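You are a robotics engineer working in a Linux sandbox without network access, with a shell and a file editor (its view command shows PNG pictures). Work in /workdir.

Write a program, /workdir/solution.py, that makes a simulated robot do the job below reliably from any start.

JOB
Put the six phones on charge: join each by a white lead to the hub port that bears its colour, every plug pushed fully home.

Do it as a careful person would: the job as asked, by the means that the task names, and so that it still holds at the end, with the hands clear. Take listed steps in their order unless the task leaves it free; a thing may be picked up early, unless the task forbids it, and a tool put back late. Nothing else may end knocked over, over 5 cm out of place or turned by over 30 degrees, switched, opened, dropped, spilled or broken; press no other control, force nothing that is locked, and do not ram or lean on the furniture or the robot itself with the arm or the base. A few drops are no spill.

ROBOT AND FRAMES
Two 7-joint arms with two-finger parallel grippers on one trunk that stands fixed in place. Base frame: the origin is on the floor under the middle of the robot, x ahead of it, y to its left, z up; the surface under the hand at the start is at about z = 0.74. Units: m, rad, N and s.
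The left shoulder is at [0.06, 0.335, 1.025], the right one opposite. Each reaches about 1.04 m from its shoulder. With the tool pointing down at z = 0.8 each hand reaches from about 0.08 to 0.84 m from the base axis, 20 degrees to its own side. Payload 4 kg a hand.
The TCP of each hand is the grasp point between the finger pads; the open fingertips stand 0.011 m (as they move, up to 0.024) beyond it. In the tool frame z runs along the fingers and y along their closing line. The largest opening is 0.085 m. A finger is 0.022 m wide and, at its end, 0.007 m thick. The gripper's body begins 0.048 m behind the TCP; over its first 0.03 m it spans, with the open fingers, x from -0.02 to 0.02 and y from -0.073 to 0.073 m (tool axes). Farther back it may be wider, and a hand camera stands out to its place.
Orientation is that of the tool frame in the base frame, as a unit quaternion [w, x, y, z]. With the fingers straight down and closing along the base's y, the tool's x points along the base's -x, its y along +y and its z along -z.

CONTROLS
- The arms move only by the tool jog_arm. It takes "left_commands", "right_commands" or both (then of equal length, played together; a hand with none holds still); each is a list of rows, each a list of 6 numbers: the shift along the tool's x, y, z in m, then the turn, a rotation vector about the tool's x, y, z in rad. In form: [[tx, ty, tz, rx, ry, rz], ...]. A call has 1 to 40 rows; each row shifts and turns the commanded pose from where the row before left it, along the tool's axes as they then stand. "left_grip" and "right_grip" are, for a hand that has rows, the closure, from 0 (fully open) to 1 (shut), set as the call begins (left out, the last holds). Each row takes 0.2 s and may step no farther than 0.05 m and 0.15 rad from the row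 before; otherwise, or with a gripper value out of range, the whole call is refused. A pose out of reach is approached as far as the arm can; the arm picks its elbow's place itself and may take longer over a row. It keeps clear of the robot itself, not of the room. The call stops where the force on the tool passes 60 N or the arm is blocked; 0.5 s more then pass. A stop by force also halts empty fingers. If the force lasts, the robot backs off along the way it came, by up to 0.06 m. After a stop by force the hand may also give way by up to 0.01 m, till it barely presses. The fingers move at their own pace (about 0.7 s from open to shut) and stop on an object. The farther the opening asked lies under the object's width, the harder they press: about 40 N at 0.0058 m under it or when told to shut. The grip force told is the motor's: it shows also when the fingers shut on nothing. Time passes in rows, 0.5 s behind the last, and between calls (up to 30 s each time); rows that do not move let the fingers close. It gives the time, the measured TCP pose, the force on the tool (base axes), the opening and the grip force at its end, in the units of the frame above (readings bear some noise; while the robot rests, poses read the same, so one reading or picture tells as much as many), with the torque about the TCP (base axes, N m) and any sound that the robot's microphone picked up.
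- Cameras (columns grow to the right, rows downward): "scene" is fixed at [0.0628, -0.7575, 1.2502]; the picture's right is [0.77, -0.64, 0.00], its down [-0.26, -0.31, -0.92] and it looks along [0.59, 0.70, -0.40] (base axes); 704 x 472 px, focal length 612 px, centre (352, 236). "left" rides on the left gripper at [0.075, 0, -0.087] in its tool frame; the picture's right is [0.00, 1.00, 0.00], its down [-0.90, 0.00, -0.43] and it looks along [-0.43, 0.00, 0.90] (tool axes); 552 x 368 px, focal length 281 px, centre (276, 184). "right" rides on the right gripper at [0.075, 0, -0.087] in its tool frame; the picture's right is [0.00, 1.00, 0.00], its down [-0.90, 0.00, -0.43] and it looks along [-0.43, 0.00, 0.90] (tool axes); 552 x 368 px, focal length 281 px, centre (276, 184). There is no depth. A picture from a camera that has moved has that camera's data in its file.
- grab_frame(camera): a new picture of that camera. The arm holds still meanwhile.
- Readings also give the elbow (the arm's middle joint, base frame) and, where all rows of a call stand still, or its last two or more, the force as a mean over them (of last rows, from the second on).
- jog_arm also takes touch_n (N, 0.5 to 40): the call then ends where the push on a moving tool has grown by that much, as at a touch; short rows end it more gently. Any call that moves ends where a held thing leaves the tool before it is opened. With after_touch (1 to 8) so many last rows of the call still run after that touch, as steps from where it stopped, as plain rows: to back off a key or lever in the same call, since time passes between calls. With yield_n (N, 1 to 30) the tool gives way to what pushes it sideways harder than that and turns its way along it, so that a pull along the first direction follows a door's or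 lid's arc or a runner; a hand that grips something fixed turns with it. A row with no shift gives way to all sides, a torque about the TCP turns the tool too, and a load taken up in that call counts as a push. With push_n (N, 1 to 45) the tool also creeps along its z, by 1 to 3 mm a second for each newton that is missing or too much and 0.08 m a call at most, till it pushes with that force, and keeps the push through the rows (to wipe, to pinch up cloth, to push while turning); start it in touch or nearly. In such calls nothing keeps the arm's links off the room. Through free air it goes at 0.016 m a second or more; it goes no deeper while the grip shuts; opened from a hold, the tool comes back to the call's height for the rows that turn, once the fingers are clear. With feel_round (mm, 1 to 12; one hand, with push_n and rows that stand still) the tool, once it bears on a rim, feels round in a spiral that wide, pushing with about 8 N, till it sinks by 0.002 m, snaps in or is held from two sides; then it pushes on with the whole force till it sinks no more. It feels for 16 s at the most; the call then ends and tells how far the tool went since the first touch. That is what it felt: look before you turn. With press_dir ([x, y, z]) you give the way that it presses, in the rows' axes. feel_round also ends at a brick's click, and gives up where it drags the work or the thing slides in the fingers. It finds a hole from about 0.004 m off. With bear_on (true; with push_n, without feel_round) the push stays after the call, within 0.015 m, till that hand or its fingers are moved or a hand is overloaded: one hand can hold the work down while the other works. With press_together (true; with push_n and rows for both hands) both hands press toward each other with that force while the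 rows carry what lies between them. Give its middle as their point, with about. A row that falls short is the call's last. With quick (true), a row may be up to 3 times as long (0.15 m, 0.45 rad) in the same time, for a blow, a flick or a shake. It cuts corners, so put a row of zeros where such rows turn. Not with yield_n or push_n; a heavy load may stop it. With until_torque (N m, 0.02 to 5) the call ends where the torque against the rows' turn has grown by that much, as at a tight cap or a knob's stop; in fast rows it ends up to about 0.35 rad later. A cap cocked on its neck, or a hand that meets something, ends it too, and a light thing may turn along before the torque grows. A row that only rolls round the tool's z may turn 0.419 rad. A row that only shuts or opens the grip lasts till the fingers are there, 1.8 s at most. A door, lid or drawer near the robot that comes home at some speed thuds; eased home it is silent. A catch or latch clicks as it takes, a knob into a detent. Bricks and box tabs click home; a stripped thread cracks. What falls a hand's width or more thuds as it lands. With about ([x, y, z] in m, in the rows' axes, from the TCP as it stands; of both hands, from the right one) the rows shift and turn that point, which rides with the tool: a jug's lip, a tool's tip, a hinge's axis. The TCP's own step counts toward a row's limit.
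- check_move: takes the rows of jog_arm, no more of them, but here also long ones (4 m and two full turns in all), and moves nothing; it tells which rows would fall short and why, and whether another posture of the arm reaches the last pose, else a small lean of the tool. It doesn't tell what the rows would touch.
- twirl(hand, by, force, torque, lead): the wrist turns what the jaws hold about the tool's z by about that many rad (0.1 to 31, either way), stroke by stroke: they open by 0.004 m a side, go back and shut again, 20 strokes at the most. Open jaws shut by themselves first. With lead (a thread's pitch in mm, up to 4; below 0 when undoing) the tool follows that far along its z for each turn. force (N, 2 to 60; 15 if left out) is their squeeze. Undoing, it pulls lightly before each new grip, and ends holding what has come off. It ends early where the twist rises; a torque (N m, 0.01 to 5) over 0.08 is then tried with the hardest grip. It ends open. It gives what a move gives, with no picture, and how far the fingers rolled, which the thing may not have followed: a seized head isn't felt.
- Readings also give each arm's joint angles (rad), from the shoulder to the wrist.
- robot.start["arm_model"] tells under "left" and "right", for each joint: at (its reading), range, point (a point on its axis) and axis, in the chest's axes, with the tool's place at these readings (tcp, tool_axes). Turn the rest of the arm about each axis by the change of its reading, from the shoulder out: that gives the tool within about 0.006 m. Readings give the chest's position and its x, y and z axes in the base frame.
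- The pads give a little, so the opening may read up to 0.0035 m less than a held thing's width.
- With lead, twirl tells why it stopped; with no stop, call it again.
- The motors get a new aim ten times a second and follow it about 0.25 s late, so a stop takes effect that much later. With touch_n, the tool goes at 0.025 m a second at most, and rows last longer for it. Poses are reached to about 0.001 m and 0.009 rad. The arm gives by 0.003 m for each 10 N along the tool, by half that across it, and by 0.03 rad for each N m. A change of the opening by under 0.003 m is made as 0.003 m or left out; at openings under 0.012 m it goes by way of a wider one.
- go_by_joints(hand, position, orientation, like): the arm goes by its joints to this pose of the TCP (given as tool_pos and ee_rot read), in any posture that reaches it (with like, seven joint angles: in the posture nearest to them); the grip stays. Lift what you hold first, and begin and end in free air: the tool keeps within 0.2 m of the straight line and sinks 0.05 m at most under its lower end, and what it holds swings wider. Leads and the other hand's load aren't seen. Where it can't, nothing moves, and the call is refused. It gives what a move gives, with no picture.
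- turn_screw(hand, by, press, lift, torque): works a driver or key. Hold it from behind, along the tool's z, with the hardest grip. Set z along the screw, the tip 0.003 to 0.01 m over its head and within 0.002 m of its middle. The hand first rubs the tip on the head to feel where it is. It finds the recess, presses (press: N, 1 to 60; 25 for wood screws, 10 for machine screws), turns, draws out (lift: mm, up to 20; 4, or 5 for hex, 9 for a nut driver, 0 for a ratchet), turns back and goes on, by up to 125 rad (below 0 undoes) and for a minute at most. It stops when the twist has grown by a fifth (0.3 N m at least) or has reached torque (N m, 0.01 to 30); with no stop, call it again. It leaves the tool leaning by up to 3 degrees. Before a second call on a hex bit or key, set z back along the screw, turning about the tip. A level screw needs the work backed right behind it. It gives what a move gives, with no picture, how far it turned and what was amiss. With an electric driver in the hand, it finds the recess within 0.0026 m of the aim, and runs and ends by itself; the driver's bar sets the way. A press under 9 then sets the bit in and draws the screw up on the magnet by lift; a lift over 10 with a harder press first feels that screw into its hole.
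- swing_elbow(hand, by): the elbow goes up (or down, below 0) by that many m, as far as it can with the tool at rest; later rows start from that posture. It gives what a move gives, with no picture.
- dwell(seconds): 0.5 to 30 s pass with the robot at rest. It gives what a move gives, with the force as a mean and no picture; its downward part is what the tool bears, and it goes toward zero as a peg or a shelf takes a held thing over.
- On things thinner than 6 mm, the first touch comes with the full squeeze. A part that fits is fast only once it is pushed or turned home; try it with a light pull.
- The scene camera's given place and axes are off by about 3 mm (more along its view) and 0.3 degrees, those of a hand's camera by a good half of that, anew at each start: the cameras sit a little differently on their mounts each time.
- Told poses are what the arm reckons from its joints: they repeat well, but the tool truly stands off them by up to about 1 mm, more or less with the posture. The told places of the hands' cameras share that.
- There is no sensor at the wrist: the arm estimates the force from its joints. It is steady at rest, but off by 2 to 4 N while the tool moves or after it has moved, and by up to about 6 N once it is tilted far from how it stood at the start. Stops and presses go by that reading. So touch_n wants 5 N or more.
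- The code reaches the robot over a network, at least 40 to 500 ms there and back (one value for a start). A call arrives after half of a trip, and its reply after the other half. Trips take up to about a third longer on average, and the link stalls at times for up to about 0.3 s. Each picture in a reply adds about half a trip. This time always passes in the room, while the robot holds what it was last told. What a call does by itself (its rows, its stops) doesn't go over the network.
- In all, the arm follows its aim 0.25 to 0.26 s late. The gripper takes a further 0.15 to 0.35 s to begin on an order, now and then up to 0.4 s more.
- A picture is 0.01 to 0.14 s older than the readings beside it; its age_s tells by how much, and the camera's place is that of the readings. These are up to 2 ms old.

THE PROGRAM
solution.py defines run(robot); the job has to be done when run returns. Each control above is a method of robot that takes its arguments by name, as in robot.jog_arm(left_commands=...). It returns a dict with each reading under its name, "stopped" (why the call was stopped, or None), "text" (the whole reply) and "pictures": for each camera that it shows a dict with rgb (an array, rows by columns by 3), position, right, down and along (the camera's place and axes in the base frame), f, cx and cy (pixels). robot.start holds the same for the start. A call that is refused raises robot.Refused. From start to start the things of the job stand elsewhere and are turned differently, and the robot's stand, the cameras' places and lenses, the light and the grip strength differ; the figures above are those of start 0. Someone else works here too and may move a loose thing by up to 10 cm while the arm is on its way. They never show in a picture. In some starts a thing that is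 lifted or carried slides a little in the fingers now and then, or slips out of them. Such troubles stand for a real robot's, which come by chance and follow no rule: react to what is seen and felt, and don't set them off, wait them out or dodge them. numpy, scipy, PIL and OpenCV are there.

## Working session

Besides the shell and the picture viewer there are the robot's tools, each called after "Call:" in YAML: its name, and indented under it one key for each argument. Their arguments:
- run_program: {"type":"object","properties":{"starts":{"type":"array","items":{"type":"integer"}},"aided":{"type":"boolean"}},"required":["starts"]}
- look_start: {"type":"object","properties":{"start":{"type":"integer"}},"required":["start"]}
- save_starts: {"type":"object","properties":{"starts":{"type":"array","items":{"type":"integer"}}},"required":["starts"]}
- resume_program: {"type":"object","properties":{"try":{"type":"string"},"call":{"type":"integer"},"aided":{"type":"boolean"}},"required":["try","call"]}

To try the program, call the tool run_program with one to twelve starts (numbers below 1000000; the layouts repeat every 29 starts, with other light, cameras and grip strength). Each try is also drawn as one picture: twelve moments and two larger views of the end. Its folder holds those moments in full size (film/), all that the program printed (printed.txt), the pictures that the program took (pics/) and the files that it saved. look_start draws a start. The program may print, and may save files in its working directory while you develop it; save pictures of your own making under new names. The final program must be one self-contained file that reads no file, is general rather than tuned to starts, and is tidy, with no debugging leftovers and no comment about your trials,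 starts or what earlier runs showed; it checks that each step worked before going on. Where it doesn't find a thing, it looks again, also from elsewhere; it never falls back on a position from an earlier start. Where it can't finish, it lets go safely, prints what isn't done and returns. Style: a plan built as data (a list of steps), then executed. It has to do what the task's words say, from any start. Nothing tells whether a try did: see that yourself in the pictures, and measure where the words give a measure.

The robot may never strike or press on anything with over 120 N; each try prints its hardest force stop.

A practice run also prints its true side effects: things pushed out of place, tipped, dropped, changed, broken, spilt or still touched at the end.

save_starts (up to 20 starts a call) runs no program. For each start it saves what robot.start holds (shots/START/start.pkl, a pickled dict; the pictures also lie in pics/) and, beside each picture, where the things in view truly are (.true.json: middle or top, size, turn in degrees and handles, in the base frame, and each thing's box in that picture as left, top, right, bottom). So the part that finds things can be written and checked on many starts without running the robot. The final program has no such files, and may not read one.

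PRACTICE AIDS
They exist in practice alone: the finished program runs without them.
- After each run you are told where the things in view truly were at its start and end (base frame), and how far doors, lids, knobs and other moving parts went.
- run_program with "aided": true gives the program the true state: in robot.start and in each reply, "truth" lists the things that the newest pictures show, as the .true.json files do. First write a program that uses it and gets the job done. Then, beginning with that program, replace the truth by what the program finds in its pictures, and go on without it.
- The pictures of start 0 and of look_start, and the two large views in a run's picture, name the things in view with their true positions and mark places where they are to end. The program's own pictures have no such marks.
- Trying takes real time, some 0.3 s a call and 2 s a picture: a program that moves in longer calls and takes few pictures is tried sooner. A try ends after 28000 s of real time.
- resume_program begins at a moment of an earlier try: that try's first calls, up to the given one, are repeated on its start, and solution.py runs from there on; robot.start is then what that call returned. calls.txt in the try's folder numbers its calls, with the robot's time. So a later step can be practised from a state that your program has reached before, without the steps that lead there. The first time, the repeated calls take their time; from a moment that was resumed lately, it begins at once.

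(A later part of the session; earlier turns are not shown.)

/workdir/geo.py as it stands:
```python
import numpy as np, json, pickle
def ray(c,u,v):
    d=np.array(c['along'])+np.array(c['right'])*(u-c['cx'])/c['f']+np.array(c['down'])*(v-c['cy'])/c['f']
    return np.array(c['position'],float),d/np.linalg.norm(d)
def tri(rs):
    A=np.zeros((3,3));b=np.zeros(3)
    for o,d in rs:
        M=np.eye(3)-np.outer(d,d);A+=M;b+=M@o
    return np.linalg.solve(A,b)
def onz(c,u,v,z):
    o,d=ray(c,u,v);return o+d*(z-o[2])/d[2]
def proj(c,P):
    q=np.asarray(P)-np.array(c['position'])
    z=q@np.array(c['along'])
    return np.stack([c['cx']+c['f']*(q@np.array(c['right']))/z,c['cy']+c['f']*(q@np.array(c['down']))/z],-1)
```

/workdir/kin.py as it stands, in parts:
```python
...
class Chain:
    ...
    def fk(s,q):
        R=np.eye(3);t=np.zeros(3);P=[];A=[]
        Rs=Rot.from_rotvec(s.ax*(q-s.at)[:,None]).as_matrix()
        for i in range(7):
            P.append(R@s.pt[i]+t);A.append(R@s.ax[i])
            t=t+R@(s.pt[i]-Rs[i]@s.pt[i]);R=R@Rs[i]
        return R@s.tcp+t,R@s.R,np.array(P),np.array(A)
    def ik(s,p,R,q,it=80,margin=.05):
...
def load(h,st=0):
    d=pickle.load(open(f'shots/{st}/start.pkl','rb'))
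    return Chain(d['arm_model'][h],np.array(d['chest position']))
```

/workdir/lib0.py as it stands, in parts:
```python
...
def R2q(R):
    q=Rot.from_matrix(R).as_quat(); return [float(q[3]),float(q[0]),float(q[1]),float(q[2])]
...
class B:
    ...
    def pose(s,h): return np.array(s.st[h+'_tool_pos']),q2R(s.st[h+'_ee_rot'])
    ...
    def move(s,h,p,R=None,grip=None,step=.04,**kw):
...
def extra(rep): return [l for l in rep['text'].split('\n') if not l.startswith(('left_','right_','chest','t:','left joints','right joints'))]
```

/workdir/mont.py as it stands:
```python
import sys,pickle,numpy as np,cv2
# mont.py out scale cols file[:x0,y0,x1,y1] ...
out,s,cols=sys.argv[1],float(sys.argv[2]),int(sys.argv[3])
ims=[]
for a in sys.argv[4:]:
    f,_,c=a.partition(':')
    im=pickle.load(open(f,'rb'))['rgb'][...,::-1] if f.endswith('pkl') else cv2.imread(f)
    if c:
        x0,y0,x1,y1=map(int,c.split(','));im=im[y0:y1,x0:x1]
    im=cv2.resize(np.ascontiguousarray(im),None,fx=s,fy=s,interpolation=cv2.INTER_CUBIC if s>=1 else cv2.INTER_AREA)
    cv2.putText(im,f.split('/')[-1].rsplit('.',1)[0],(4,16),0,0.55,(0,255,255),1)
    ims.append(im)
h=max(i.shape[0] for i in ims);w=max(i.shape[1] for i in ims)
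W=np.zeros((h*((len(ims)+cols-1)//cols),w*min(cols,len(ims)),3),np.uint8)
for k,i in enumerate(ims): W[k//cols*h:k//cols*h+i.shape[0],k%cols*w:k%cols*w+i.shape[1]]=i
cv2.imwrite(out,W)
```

```bash
cd /workdir
cat >> kin.py <<'E'
def rot(v): return Rot.from_rotvec(v).as_matrix()
DOWN=np.diag([-1.,1,-1])
def rz(a): return rot([0,0,np.radians(a)])
def ry(a): return rot([0,np.radians(a),0])
def rx(a): return rot([np.radians(a),0,0])
def wrap(a): return (a+np.pi)%(2*np.pi)-np.pi
def family(c,p,R,sw):
    """approximate SRS solutions for swivel sw (0=elbow up; + = toward +y side), both wrist branches"""
    _,R0,P0,A0=c.fk(np.zeros(7))
    S=P0[1];l1=P0[3][2]-S[2];l2=P0[5][2]-P0[3][2]
    W=p-R[:,2]*0.3095
    d=np.linalg.norm(W-S);u=(W-S)/d
    if d>l1+l2 or d<l1-l2: return []
    a=(l1*l1-l2*l2+d*d)/(2*d);r=np.sqrt(l1*l1-a*a)
    up=np.array([0,0,1.])-u*u[2];up/=np.linalg.norm(up);side=np.cross(up,u)
    E=S+a*u+r*(np.cos(sw)*up+np.sin(sw)*side)
    z1=(E-S)/l1;z2=(W-E)/l2;y=np.cross(z1,z2);y/=np.linalg.norm(y)
    sg=A0[:,2]
    Ra=np.c_[np.cross(y,z1),y,z1];e=Rot.from_matrix(Ra).as_euler('ZYZ')
    Rb=np.c_[np.cross(y,z2),y,z2];w=Rot.from_matrix(Rb.T@R@R0.T).as_euler('ZYZ')
    q4=np.arccos(z1@z2)
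    out=[]
    for ww in (w,np.array([w[0]+np.pi,-w[1],w[2]+np.pi])):
        out.append((wrap(np.array([e[0]*sg[0],e[1],e[2]*sg[2],q4,ww[0]*sg[4],ww[1],ww[2]*sg[6]])),E,W))
    return out
E
python3 - <<'E'
from kin import *
np.set_printoptions(precision=2,suppress=True,linewidth=150)
c=load('left')
for name,p in [('hub near own',[.371,.155,.817]),('hub near far',[.371,-.255,.817]),('hub far own',[.521,.155,.817]),('hub far far',[.521,-.255,.817]),('phone near own',[.45,.14,.933]),('phone back far',[.662,-.235,.955])]:
    R=ry(-35)@DOWN;p=np.array(p)
    print(name)
    for sw in [-20,0,20,40,60]:
        f=family(c,p,R,np.radians(sw))
        print('  ',sw,f[0][0],f[1][0][4:],'E',f[0][1],'W',f[0][2])
E
```

```text
hub near own
   -20 [ 1.38  0.62  0.61  2.58  2.76  0.38 -0.55] [-0.38 -0.38  2.59] E [0.11 0.09 1.37] W [0.19 0.15 1.07]
   0 [0.93 0.54 0.   2.58 2.18 0.6  0.03] [-0.96 -0.6  -3.11] E [0.19 0.16 1.38] W [0.19 0.15 1.07]
   20 [ 0.49  0.62 -0.61  2.58  1.94  0.9   0.27] [-1.2  -0.9  -2.87] E [0.28 0.22 1.37] W [0.19 0.15 1.07]
   40 [ 0.23  0.81 -1.05  2.58  1.82  1.23  0.39] [-1.32 -1.23 -2.75] E [0.36 0.27 1.31] W [0.19 0.15 1.07]
   60 [ 0.11  1.05 -1.36  2.58  1.75  1.57  0.46] [-1.4  -1.57 -2.68] E [0.42 0.29 1.23] W [0.19 0.15 1.07]
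hub near far
   -20 [1.54 1.02 0.41 1.21 0.34 0.83 1.58] [-2.8  -0.83 -1.56] E [ 0.07 -0.02  1.24] W [ 0.19 -0.26  1.07]
   0 [1.35 0.99 0.   1.21 0.76 0.95 1.33] [-2.38 -0.95 -1.81] E [ 0.14 -0.01  1.26] W [ 0.19 -0.26  1.07]
   20 [ 1.15  1.02 -0.41  1.21  1.11  1.13  1.18] [-2.03 -1.13 -1.97] E [0.21 0.01 1.24] W [ 0.19 -0.26  1.07]
   40 [ 0.99  1.12 -0.79  1.21  1.4   1.34  1.1 ] [-1.74 -1.34 -2.04] E [0.27 0.02 1.21] W [ 0.19 -0.26  1.07]
   60 [ 0.89  1.26 -1.14  1.21  1.67  1.57  1.09] [-1.47 -1.57 -2.05] E [0.31 0.02 1.15] W [ 0.19 -0.26  1.07]
hub far own
   -20 [ 0.98  0.68  0.57  2.22 -3.09  0.2  -0.66] [ 0.05 -0.2   2.48] E [0.21 0.12 1.35] W [0.34 0.15 1.07]
   0 [0.57 0.61 0.   2.22 2.17 0.38 0.45] [-0.97 -0.38 -2.69] E [0.26 0.21 1.37] W [0.34 0.15 1.07]
   20 [ 0.16  0.68 -0.57  2.22  1.96  0.69  0.77] [-1.18 -0.69 -2.37] E [0.32 0.29 1.35] W [0.34 0.15 1.07]
   40 [-0.11  0.86 -0.99  2.22  1.91  1.01  0.93] [-1.23 -1.01 -2.21] E [0.38 0.37 1.3 ] W [0.34 0.15 1.07]
   60 [-0.23  1.1  -1.3   2.22  1.92  1.34  1.06] [-1.22 -1.34 -2.08] E [0.42 0.42 1.22] W [0.34 0.15 1.07]
hub far far
   -20 [1.27 1.13 0.39 0.94 0.27 0.85 1.84] [-2.87 -0.85 -1.3 ] E [ 0.17 -0.03  1.2 ] W [ 0.34 -0.26  1.07]
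   0 [1.12 1.1  0.   0.94 0.7  0.93 1.64] [-2.44 -0.93 -1.51] E [ 0.22 -0.    1.21] W [ 0.34 -0.26  1.07]
   20 [ 0.98  1.13 -0.39  0.94  1.07  1.07  1.5 ] [-2.07 -1.07 -1.64] E [0.27 0.02 1.2 ] W [ 0.34 -0.26  1.07]
   40 [ 0.85  1.2  -0.76  0.94  1.4   1.24  1.44] [-1.74 -1.24 -1.71] E [0.32 0.04 1.18] W [ 0.34 -0.26  1.07]
   60 [ 0.77  1.31 -1.11  0.94  1.7   1.42  1.43] [-1.44 -1.42 -1.71] E [0.35 0.05 1.13] W [ 0.34 -0.26  1.07]
phone near own
   -20 [1.54 0.36 1.   2.25 0.27 0.19 2.24] [-2.87 -0.19 -0.9 ] E [0.07 0.19 1.42] W [0.27 0.14 1.19]
   0 [0.74 0.23 0.   2.25 1.16 0.44 1.38] [-1.98 -0.44 -1.77] E [0.13 0.27 1.43] W [0.27 0.14 1.19]
   20 [-0.05  0.36 -1.    2.25  1.37  0.77  1.19] [-1.78 -0.77 -1.95] E [0.21 0.34 1.42] W [0.27 0.14 1.19]
   40 [-0.25  0.6  -1.41  2.25  1.46  1.11  1.12] [-1.68 -1.11 -2.02] E [0.29 0.39 1.37] W [0.27 0.14 1.19]
   60 [-0.26  0.86 -1.66  2.25  1.52  1.45  1.09] [-1.62 -1.45 -2.05] E [0.37 0.42 1.3 ] W [0.27 0.14 1.19]
phone back far
   -20 [0.94 1.28 0.35 0.09 0.13 1.39 2.24] [-3.01 -1.39 -0.91] E [0.3  0.01 1.14] W [ 0.48 -0.23  1.21]
   0 [0.93 1.28 0.   0.09 0.49 1.4  2.22] [-2.66 -1.4  -0.92] E [0.3  0.01 1.15] W [ 0.48 -0.23  1.21]
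   20 [ 0.92  1.28 -0.35  0.09  0.84  1.41  2.2 ] [-2.3  -1.41 -0.94] E [0.31 0.02 1.14] W [ 0.48 -0.23  1.21]
   40 [ 0.91  1.29 -0.7   0.09  1.19  1.42  2.19] [-1.95 -1.42 -0.95] E [0.31 0.02 1.14] W [ 0.48 -0.23  1.21]
   60 [ 0.9   1.3  -1.06  0.09  1.54  1.44  2.19] [-1.61 -1.44 -0.95] E [0.31 0.02 1.14] W [ 0.48 -0.23  1.21]
```

```bash
cd /workdir; python3 - <<'E'
from kin import *
np.set_printoptions(precision=2,suppress=True,linewidth=170)
c=load('left')
def lean(head,b): return rz(head)@ry(-b)@DOWN     # camera beneath
def over(head,b): return lean(head,b)@rz(180)     # camera on top
for xs in [.29,.44]:
  for name,p,R in [('top grasp cam near',[xs+.2,.3,.765],lean(0,0)),('top grasp cam far',[xs+.2,.3,.765],over(0,0)),
   ('hold horiz -90 under',[xs,0,1.26],lean(-90,90)),('hold -90 70',[xs,0,1.26],lean(-90,70)),('hold horiz -60 under',[xs,0,1.26],lean(-60,90)),
   ('hold high own side',[xs+.2,.3,1.3],lean(0,70)),
   ('take -90',[xs,0,.81],lean(-90,35)),('view -90',[xs,.03,.85],lean(-90,15)),('view -60',[xs-.02,.03,.85],lean(-60,15)),('view -120',[xs+.02,.03,.85],lean(-120,15)),('hold2 -90',[xs,0.05,1.18],lean(-90,35)),
   ('insert',[xs+.08,0,.817],lean(0,35))]:
    p=np.array(p)
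    for sw in [0,35]:
        f=family(c,p,R,np.radians(sw))
        print(f'{xs} {name:22s}',sw,f[0][0],f[1][0][4:],'E',f[0][1])
E
```

```text
0.29 top grasp cam near     0 [0.08 0.7  0.   1.91 0.   0.53 3.06] [-3.14 -0.53 -0.08] E [0.33 0.31 1.35]
0.29 top grasp cam near     35 [-0.45  0.88 -0.83  1.91  0.92  0.8   2.24] [-2.22 -0.8  -0.9 ] E [0.35 0.48 1.29]
0.29 top grasp cam far      0 [ 0.08  0.7   0.    1.91 -0.    0.53 -0.08] [ 3.14 -0.53  3.06] E [0.33 0.31 1.35]
0.29 top grasp cam far      35 [-0.45  0.88 -0.83  1.91  0.92  0.8  -0.9 ] [-2.22 -0.8   2.24] E [0.35 0.48 1.29]
0.29 hold horiz -90 under   0 [-3.03  0.05 -3.14  2.25 -1.64  1.48 -0.94] [ 1.5  -1.48  2.2 ] E [0.04 0.34 1.44]
0.29 hold horiz -90 under   35 [-1.36  0.44 -1.9   2.25 -1.55  0.88 -0.92] [ 1.59 -0.88  2.22] E [0.1  0.51 1.41]
0.29 hold -90 70            0 [-2.95  0.17  3.14  1.98 -1.27  1.31 -1.41] [ 1.88 -1.31  1.73] E [-0.01  0.35  1.44]
0.29 hold -90 70            35 [-1.54  0.42 -2.21  1.98 -0.89  0.81 -1.71] [ 2.26 -0.81  1.43] E [0.06 0.51 1.41]
0.29 hold horiz -60 under   0 [-2.41  0.43 -3.14  2.49 -2.53  0.57 -0.53] [ 0.61 -0.57  2.61] E [-0.07  0.45  1.41]
0.29 hold horiz -60 under   35 [-1.45  0.55 -2.69  2.49  2.64  0.53  0.68] [-0.5  -0.53 -2.46] E [0.09 0.55 1.38]
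0.29 hold high own side     0 [-2.89  0.42  3.14  2.    0.61  0.42  2.49] [-2.53 -0.42 -0.65] E [-0.11  0.38  1.41]
0.29 hold high own side     35 [-1.94  0.52 -2.72  2.    1.28  0.9   1.94] [-1.86 -0.9  -1.21] E [-0.02  0.53  1.39]
0.29 take -90               0 [ 0.6   0.59  0.    2.41 -1.98  0.54 -0.23] [ 1.16 -0.54  2.91] E [0.25 0.2  1.37]
0.29 take -90               35 [-0.04  0.8  -0.92  2.41  2.67  0.23  1.47] [-0.47 -0.23 -1.67] E [0.36 0.35 1.32]
0.29 view -90               0 [ 0.78  0.38  0.    2.21 -0.48  0.41 -1.92] [ 2.66 -0.41  1.22] E [0.17 0.23 1.42]
0.29 view -90               35 [-0.01  0.63 -1.13  2.21  0.86  0.56  3.02] [-2.28 -0.56 -0.12] E [0.31 0.34 1.36]
0.29 view -60               0 [ 0.95  0.33  0.    2.3  -0.1   0.25 -2.94] [ 3.04 -0.25  0.2 ] E [0.14 0.22 1.42]
0.29 view -60               35 [ 0.1   0.61 -1.19  2.3   1.17  0.64  2.06] [-1.97 -0.64 -1.09] E [0.3  0.31 1.37]
0.29 view -120              0 [ 0.68  0.46  0.    2.04 -0.44  0.64 -1.37] [ 2.7  -0.64  1.77] E [0.21 0.22 1.4 ]
0.29 view -120              35 [-0.02  0.69 -1.03  2.04  0.54  0.68 -2.34] [-2.6  -0.68  0.8 ] E [0.33 0.34 1.35]
0.29 hold2 -90              0 [-2.7   0.14  3.14  1.74 -0.57  1.3  -1.92] [ 2.57 -1.3   1.22] E [0.01 0.36 1.44]
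0.29 hold2 -90              35 [-1.25  0.38 -2.19  1.74 -0.06  1.14 -2.45] [ 3.08 -1.14  0.69] E [0.11 0.48 1.42]
0.29 insert                 0 [1.19 0.63 0.   2.15 1.39 0.57 0.66] [-1.75 -0.57 -2.48] E [0.15 0.1  1.36]
0.29 insert                 35 [ 0.59  0.83 -0.88  2.15  1.58  1.16  0.6 ] [-1.56 -1.16 -2.55] E [0.32 0.16 1.31]
0.44 top grasp cam near     0 [0.06 0.94 0.   1.33 0.   0.88 3.08] [-3.14 -0.88 -0.06] E [0.4  0.31 1.27]
0.44 top grasp cam near     35 [-0.29  1.05 -0.72  1.33  0.73  1.04  2.6 ] [-2.41 -1.04 -0.55] E [0.41 0.44 1.23]
0.44 top grasp cam far      0 [ 0.06  0.94  0.    1.33 -0.    0.88 -0.06] [ 3.14 -0.88  3.08] E [0.4  0.31 1.27]
0.44 top grasp cam far      35 [-0.29  1.05 -0.72  1.33  0.73  1.04 -0.55] [-2.41 -1.04  2.6 ] E [0.41 0.44 1.23]
0.44 hold horiz -90 under   0 [ 0.07  0.28  0.    1.86 -1.61  1.51 -1.  ] [ 1.53 -1.51  2.14] E [0.18 0.33 1.43]
0.44 hold horiz -90 under   35 [-0.78  0.54 -1.25  1.86 -1.31  0.97 -1.06] [ 1.83 -0.97  2.08] E [0.21 0.49 1.39]
0.44 hold -90 70            0 [ 0.12  0.18 -0.    1.62 -1.25  1.38 -1.39] [ 1.89 -1.38  1.75] E [0.14 0.33 1.44]
0.44 hold -90 70            35 [-0.82  0.45 -1.4   1.62 -0.78  0.96 -1.67] [ 2.36 -0.96  1.47] E [0.18 0.47 1.4 ]
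0.44 hold horiz -60 under   0 [-2.85  0.05 -3.14  2.25 -2.13  0.94 -0.76] [ 1.01 -0.94  2.39] E [0.04 0.34 1.45]
0.44 hold horiz -60 under   35 [-1.16  0.44 -1.88  2.25 -2.53  0.48 -0.12] [ 0.61 -0.48  3.02] E [0.13 0.5  1.41]
0.44 hold high own side     0 [-3.02  0.05  3.14  1.74  0.47  0.25  2.64] [-2.67 -0.25 -0.5 ] E [0.04 0.34 1.45]
0.44 hold high own side     35 [-1.33  0.38 -1.94  1.74  1.41  0.7   1.96] [-1.73 -0.7  -1.18] E [0.1  0.49 1.42]
0.44 take -90               0 [ 0.39  0.7   0.    1.98 -1.27  0.59 -0.83] [ 1.87 -0.59  2.31] E [0.31 0.23 1.35]
0.44 take -90               35 [-0.15  0.88 -0.83  1.98  0.21  0.23 -2.14] [-2.94 -0.23  1.  ] E [0.38 0.38 1.29]
0.44 view -90               0 [ 0.54  0.57  0.    1.82 -0.38  0.65 -1.82] [ 2.76 -0.65  1.33] E [0.26 0.22 1.38]
0.44 view -90               35 [-0.05  0.76 -0.93  1.82  0.6   0.72 -2.68] [-2.54 -0.72  0.46] E [0.35 0.35 1.33]
0.44 view -60               0 [ 0.64  0.5   0.    1.97 -0.24  0.45 -2.52] [ 2.9  -0.45  0.62] E [0.22 0.22 1.39]
0.44 view -60               35 [-0.02  0.71 -1.    1.97  0.91  0.66  2.7 ] [-2.23 -0.66 -0.44] E [0.33 0.34 1.34]
0.44 view -120              0 [ 0.49  0.67  0.    1.61 -0.34  0.9  -1.32] [ 2.8  -0.9   1.82] E [0.29 0.21 1.35]
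0.44 view -120              35 [-0.    0.83 -0.86  1.61  0.42  0.92 -1.96] [-2.72 -0.92  1.19] E [0.37 0.34 1.31]
0.44 hold2 -90              0 [ 0.28  0.19  0.    1.39 -0.59  1.4  -1.79] [ 2.55 -1.4   1.35] E [0.14 0.31 1.44]
0.44 hold2 -90              35 [-0.59  0.42 -1.36  1.39 -0.06  1.26 -2.22] [ 3.08 -1.26  0.92] E [0.2  0.43 1.41]
0.44 insert                 0 [0.87 0.72 0.   1.88 1.34 0.47 1.05] [-1.8  -0.47 -2.09] E [0.24 0.12 1.34]
0.44 insert                 35 [ 0.35  0.89 -0.82  1.88  1.65  1.02  0.99] [-1.49 -1.02 -2.15] E [0.37 0.22 1.29]
```

```bash
cd /workdir
(cat lib0.py; sed -n '1,200p' kin.py) > solution.py; cat >> solution.py <<'E'
def run(robot):
    b=B(robot);h='left'
    c=Chain(robot.start['arm_model'][h],np.array(robot.start['chest position']))
    def go(p,R,sw=0,br=0):
        q=family(c,np.array(p),R,np.radians(sw))[br][0]
        q=c.ik(np.array(p),R,q)
        t=b.st['t'];q0=np.array(b.st[h+'_joint angles']);t0=time.time()
        try: rep=b.up(robot.go_by_joints(hand=h,position=list(p),orientation=R2q(R),like=[float(x) for x in q]))
        except robot.Refused as e: print('REF',e);return
        p1,R1=b.pose(h)
        print('go',q,'dq',np.array(b.st[h+'_joint angles'])-q,'maxstep',np.abs(q-q0).max().round(2),'dt',round(b.st['t']-t,1),round(time.time()-t0,1),'err',(p1-p)*1e3,np.degrees(Rot.from_matrix(R1@R.T).as_rotvec()).round(2),extra(rep),'fk',(c.fk(np.array(b.st[h+'_joint angles']))[0]-p1)*1e3)
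    def lean(head,b): return rz(head)@ry(-b)@DOWN
    b.move('right',[0.45,-0.4,1.1])
    go([0.6,0.3,0.95],lean(180,0))
    go([0.44,0,1.26],lean(-90,70))
    go([0.44,0,0.9],lean(-90,35))
    go([0.44,0,0.91],lean(-90,35))
    go([0.5,0,0.88],lean(0,35),15)
    cmd=np.array([0.5,0,0.88]);R=lean(0,35)
    rng=np.random.default_rng(0)
    def jog(ds,**k):
        nonlocal cmd
        t=b.st['t']
        b.up(robot.jog_arm(left_commands=[list(R.T@np.array(d))+[0,0,0] for d in ds],**k));cmd=cmd+np.sum(ds,0)
        print('  ',np.sum(ds,0)*1e3,'->',(b.pose(h)[0]-cmd)*1e3,np.degrees(Rot.from_matrix(b.pose(h)[1]@R.T).as_rotvec()).round(2),b.st[h+'_ft_force'],round(b.st['t']-t,1))
    print('zero')
    for i in range(3): jog([[0,0,0]])
    print('steps')
    for i in range(7): jog([[0.0003,0,0]])
    for i in range(7): jog([[0,0.0003,0]])
    print('pecks')
    for i in range(8):
        jog([[0,0,.004],list(rng.normal(0,.001,2))+[0]])
        jog([[0,0,-.001]]*4,touch_n=6)
    print(b.st[h+'_joint angles'])
E
```

```text
(no output)
```

Call:
run_program:
  starts: [0]

```text
start 0: the program ran to its end; ended at 58 s after 39 calls; force stops 0; side effects: none; picture: runs/007_start0/film.png
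truly, at the start (base frame, m): white charging lead middle [0.623, 0.325, 0.742]; large lead plug middle [0.748, 0.356, 0.744], turned -85.0 degrees; small lead plug middle [0.751, 0.314, 0.743], turned -85.0 degrees; white charging lead middle [0.611, 0.237, 0.742]; large lead plug middle [0.735, 0.205, 0.744], turned -114.0 degrees; small lead plug middle [0.718, 0.167, 0.743], turned -114.0 degrees; white charging lead middle [0.465, 0.127, 0.742]; large lead plug middle [0.585, 0.161, 0.744], turned -75.0 degrees; small lead plug middle [0.596, 0.12, 0.743], turned -75.0 degrees; white charging lead middle [0.64, -0.23, 0.744]; large lead plug middle [0.744, -0.152, 0.744], turned -89.0 degrees; small lead plug middle [0.744, -0.194, 0.743], turned -89.0 degrees; white charging lead middle [0.658, -0.397, 0.745]; large lead plug middle [0.784, -0.367, 0.744], turned -94.0 degrees; small lead plug middle [0.781, -0.409, 0.743], turned -94.0 degrees; white charging lead middle [0.585, -0.422, 0.742]
truly, at the end (base frame, m): white charging lead middle [0.623, 0.325, 0.742]; large lead plug middle [0.748, 0.356, 0.744], turned -85.0 degrees; small lead plug middle [0.751, 0.314, 0.743], turned -85.0 degrees; white charging lead middle [0.611, 0.237, 0.742]; large lead plug middle [0.735, 0.205, 0.744], turned -114.0 degrees; small lead plug middle [0.718, 0.167, 0.743], turned -114.0 degrees; white charging lead middle [0.465, 0.127, 0.742]; large lead plug middle [0.585, 0.161, 0.744], turned -75.0 degrees; small lead plug middle [0.596, 0.12, 0.743], turned -75.0 degrees; white charging lead middle [0.64, -0.23, 0.744]; large lead plug middle [0.744, -0.152, 0.744], turned -89.0 degrees; small lead plug middle [0.744, -0.194, 0.743], turned -89.0 degrees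; white charging lead middle [0.658, -0.397, 0.745]; large lead plug middle [0.784, -0.367, 0.744], turned -94.0 degrees; small lead plug middle [0.781, -0.409, 0.743], turned -94.0 degrees; white charging lead middle [0.585, -0.422, 0.742]
0.1] [ 0.14  0.2  -0.07] [0.4, 1.4, 0.2] 0.8
   [0.3 0.  0. ] -> [-0.7 -0.2 -0.1] [ 0.14  0.2  -0.07] [0.3, 1.3, 0.3] 0.7
   [0.3 0.  0. ] -> [-1.  -0.2 -0.1] [ 0.14  0.2  -0.07] [0.3, 1.3, 0.2] 0.8
   [0.3 0.  0. ] -> [ 0.4 -0.   0.1] [ 0.14  0.2  -0.07] [0.4, 0.4, 0.1] 0.7
   [0.3 0.  0. ] -> [ 0.1 -0.1  0. ] [ 0.14  0.2  -0.07] [0.3, 0.4, 0.2] 0.8
   [0.3 0.  0. ] -> [-0.2 -0.1  0.1] [ 0.14  0.2  -0.07] [0.4, 0.4, 0.1] 0.7
   [0.  0.3 0. ] -> [-0.2 -0.4  0. ] [ 0.14  0.2  -0.07] [0.4, 0.4, 0.2] 0.8
   [0.  0.3 0. ] -> [-0.2 -0.7  0. ] [ 0.14  0.2  -0.07] [0.4, 0.4, 0.2] 0.7
   [0.  0.3 0. ] -> [ 0.6 -0.2 -0.2] [ 0.14  0.2  -0.07] [0.5, 0.3, 0.3] 0.8
   [0.  0.3 0. ] -> [-0.3  0.2 -0.1] [ 0.14  0.2  -0.07] [1.4, -0.3, 0.0] 0.7
   [0.  0.3 0. ] -> [-0.3 -0.1 -0.2] [ 0.14  0.2  -0.07] [1.3, -0.2, 0.1] 0.8
   [0.  0.3 0. ] -> [-0.3 -0.4 -0.3] [ 0.14  0.2  -0.07] [1.3, -0.2, 0.0] 0.7
   [0.  0.3 0. ] -> [ 0.4  0.3 -0.2] [ 0.14  0.2  -0.07] [0.9, -0.5, 0.2] 0.8
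pecks
   [ 0.1257 -0.1321  4.    ] -> [-0.1257  0.2321 -0.2   ] [ 0.14  0.2  -0.07] [0.6, -0.1, -0.5] 0.9
   [ 0.  0. -4.] -> [0.3743 0.0321 0.    ] [ 0.14  0.2  -0.07] [0.3, -0.1, 0.2] 1.4
   [0.6404 0.1049 4.    ] -> [-0.5662  0.1272  0.    ] [ 0.14  0.2  -0.07] [0.4, -0.2, -0.6] 0.9
   [ 0.  0. -4.] -> [-0.2662 -0.1728 -0.7   ] [ 0.14  0.2  -0.07] [0.6, -0.4, 0.2] 1.4
   [-0.5357  0.3616  4.    ] -> [-0.4305  0.0656 -0.6   ] [ 0.14  0.2  -0.07] [-0.3, -0.3, 0.0] 0.9
   [ 0.  0. -4.] -> [-0.3305 -0.0344  0.2   ] [ 0.14  0.2  -0.07] [0.3, -0.1, 0.5] 1.4
   [1.304  0.9471 4.    ] -> [-0.9345  0.3185 -0.2   ] [ 0.14  0.2  -0.07] [0.2, -0.4, -0.9] 0.9
   [ 0.  0. -4.] -> [-0.7345  0.1185  0.    ] [ 0.14  0.2  -0.07] [0.9, 0.1, 0.7] 1.4
   [-0.7037 -1.2654  4.    ] -> [-0.4307 -0.016  -0.1   ] [ 0.14  0.2  -0.07] [-0.3, 0.5, 0.8] 0.9
   [ 0.  0. -4.] -> [-1.1307 -0.316   0.1   ] [ 0.14  0.2  -0.07] [0.5, 0.6, 0.9] 1.4
   [-0.6233  0.0413  4.    ] -> [-0.6075 -0.1574  0.2   ] [ 0.14  0.2  -0.07] [0.9, -0.4, 0.3] 0.9
   [ 0.  0. -4.] -> [-0.8075  0.1426  0.3   ] [ 0.14  0.2  -0.07] [0.3, 0.0, 0.9] 1.4
   [-2.325  -0.2188  4.    ] -> [-1.0824  0.0614 -0.3   ] [ 0.14  0.2  -0.07] [1.5, 0.2, 0.5] 0.9
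   [ 0.  0. -4.] -> [-0.9824 -0.0386  0.2   ] [ 0.14  0.2  -0.07] [0.9, 0.6, 1.6] 1.4
   [-1.2459 -0.7323  4.    ] -> [-0.8365 -0.6063 -0.1   ] [0.  0.2 0. ] [0.6, 0.7, 0.1] 0.9
   [ 0.  0. -4.] -> [-1.3365  0.1937 -0.1   ] [ 0.14  0.2  -0.07] [0.8, 0.6, 0.2] 1.4
[0.595, 0.614, -0.438, 1.895, 1.312, 0.745, 1.173]
```

```bash
cd /workdir; head -12 runs/007_start0/printed.txt
```

```text
move right [ 0.45 -0.4   1.1 ] err mm [ 0.3  0.2 -0.2] deg [-0.11 -0.   -0.  ] F [1.1, 0.3, -0.6] w 0.0853 None t 2.3
go [ 0.0535  0.6225  0.0008  1.2959 -0.0002  1.2233 -0.0528] dq [-0.0015  0.0005  0.0022  0.0011 -0.0048 -0.0003  0.0088] maxstep 2.74 dt 8.6 6.2 err [0.2 0.3 0. ] [-0.23  0.   -0.34] [] fk [-0.5871  0.1596 -0.6155]
go [ 0.105   0.1816  0.0062  1.6242 -1.2507  1.4003 -1.3808] dq [-0.014   0.0004 -0.0182  0.0008  0.0007 -0.0053 -0.0002] maxstep 1.34 dt 4.6 3.7 err [0.2 0.  0.1] [ 0.04 -0.15  0.21] [] fk [-0.1695 -0.6222  0.0112]
go [ 0.38    0.5085  0.0017  1.9256 -0.9625  0.7075 -1.1937] dq [-0.01    0.0025 -0.0087  0.0034 -0.0045 -0.0005  0.0087] maxstep 0.69 dt 2.7 2.0 err [-0.5  0.3 -1. ] [-0.15  0.08 -0.02] [] fk [-0.403   0.1512  0.1451]
go [ 0.38    0.4895  0.0017  1.9148 -0.9347  0.7248 -1.2305] dq [-0.001   0.0005  0.0013  0.0012 -0.0073  0.0032  0.0085] maxstep 0.05 dt 0.9 0.8 err [-0.1 -0.3  0. ] [-0.15  0.08 -0.02] [] fk [-0.2059 -0.1167  0.3868]
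go [ 0.5903  0.6196 -0.4448  1.8894  1.3192  0.7496  1.1686] dq [ 0.0017 -0.0016  0.0028 -0.0014 -0.0072 -0.0026  0.0074] maxstep 2.39 dt 7.6 5.5 err [-0.3  0.3  0. ] [ 0.14  0.2  -0.07] [] fk [-0.1584 -0.6668  0.3177]
zero
   [0. 0. 0.] -> [ 0.2 -0.2 -0.1] [ 0.14  0.2  -0.07] [0.4, 1.3, 0.3] 0.8
   [0. 0. 0.] -> [ 0.2 -0.2 -0.1] [ 0.14  0.2  -0.07] [0.3, 1.3, 0.2] 0.7
   [0. 0. 0.] -> [ 0.2 -0.2 -0.1] [ 0.14  0.2  -0.07] [0.4, 1.3, 0.3] 0.8
steps
   [0.3 0.  0. ] -> [-0.1 -0.2 -0.1] [ 0.14  0.2  -0.07] [0.3, 1.3, 0.3] 0.7
```

```bash
cd /workdir
python3 - <<'E'
from geo import *
np.set_printoptions(precision=3,suppress=True)
P=lambda s: pickle.load(open(f'shots/{s}/start.pkl','rb'))['pictures']['scene']
print('mast base',tri([ray(P(5),156,211),ray(P(2),1277-704,211),ray(P(8),1228-704,1101-944)]))
b=tri([ray(P(5),156,211),ray(P(2),1277-704,211),ray(P(8),1228-704,1101-944)])
for s,u,v in [(5,88,0),(2,1355-704,0)]:
    o,d=ray(P(s),u,v); t=(b[1]-o[1])/d[1]; print(o+t*d)
print('plate',[onz(P(5),u-704,v-472,b[2]) for u,v in [(838,890),(706,860),(1008,593)]])
E
python3 mont.py v/a.png 1.3 2 runs/007_start0/film/0[3579]*.png
```

```text
mast base [-0.058 -0.002  0.742]
[-0.041 -0.002  1.215]
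[-0.029 -0.002  1.224]
plate [array([ 0.166, -0.463,  0.742]), array([-0.079, -0.471,  0.742]), array([0.149, 0.461, 0.742])]
```

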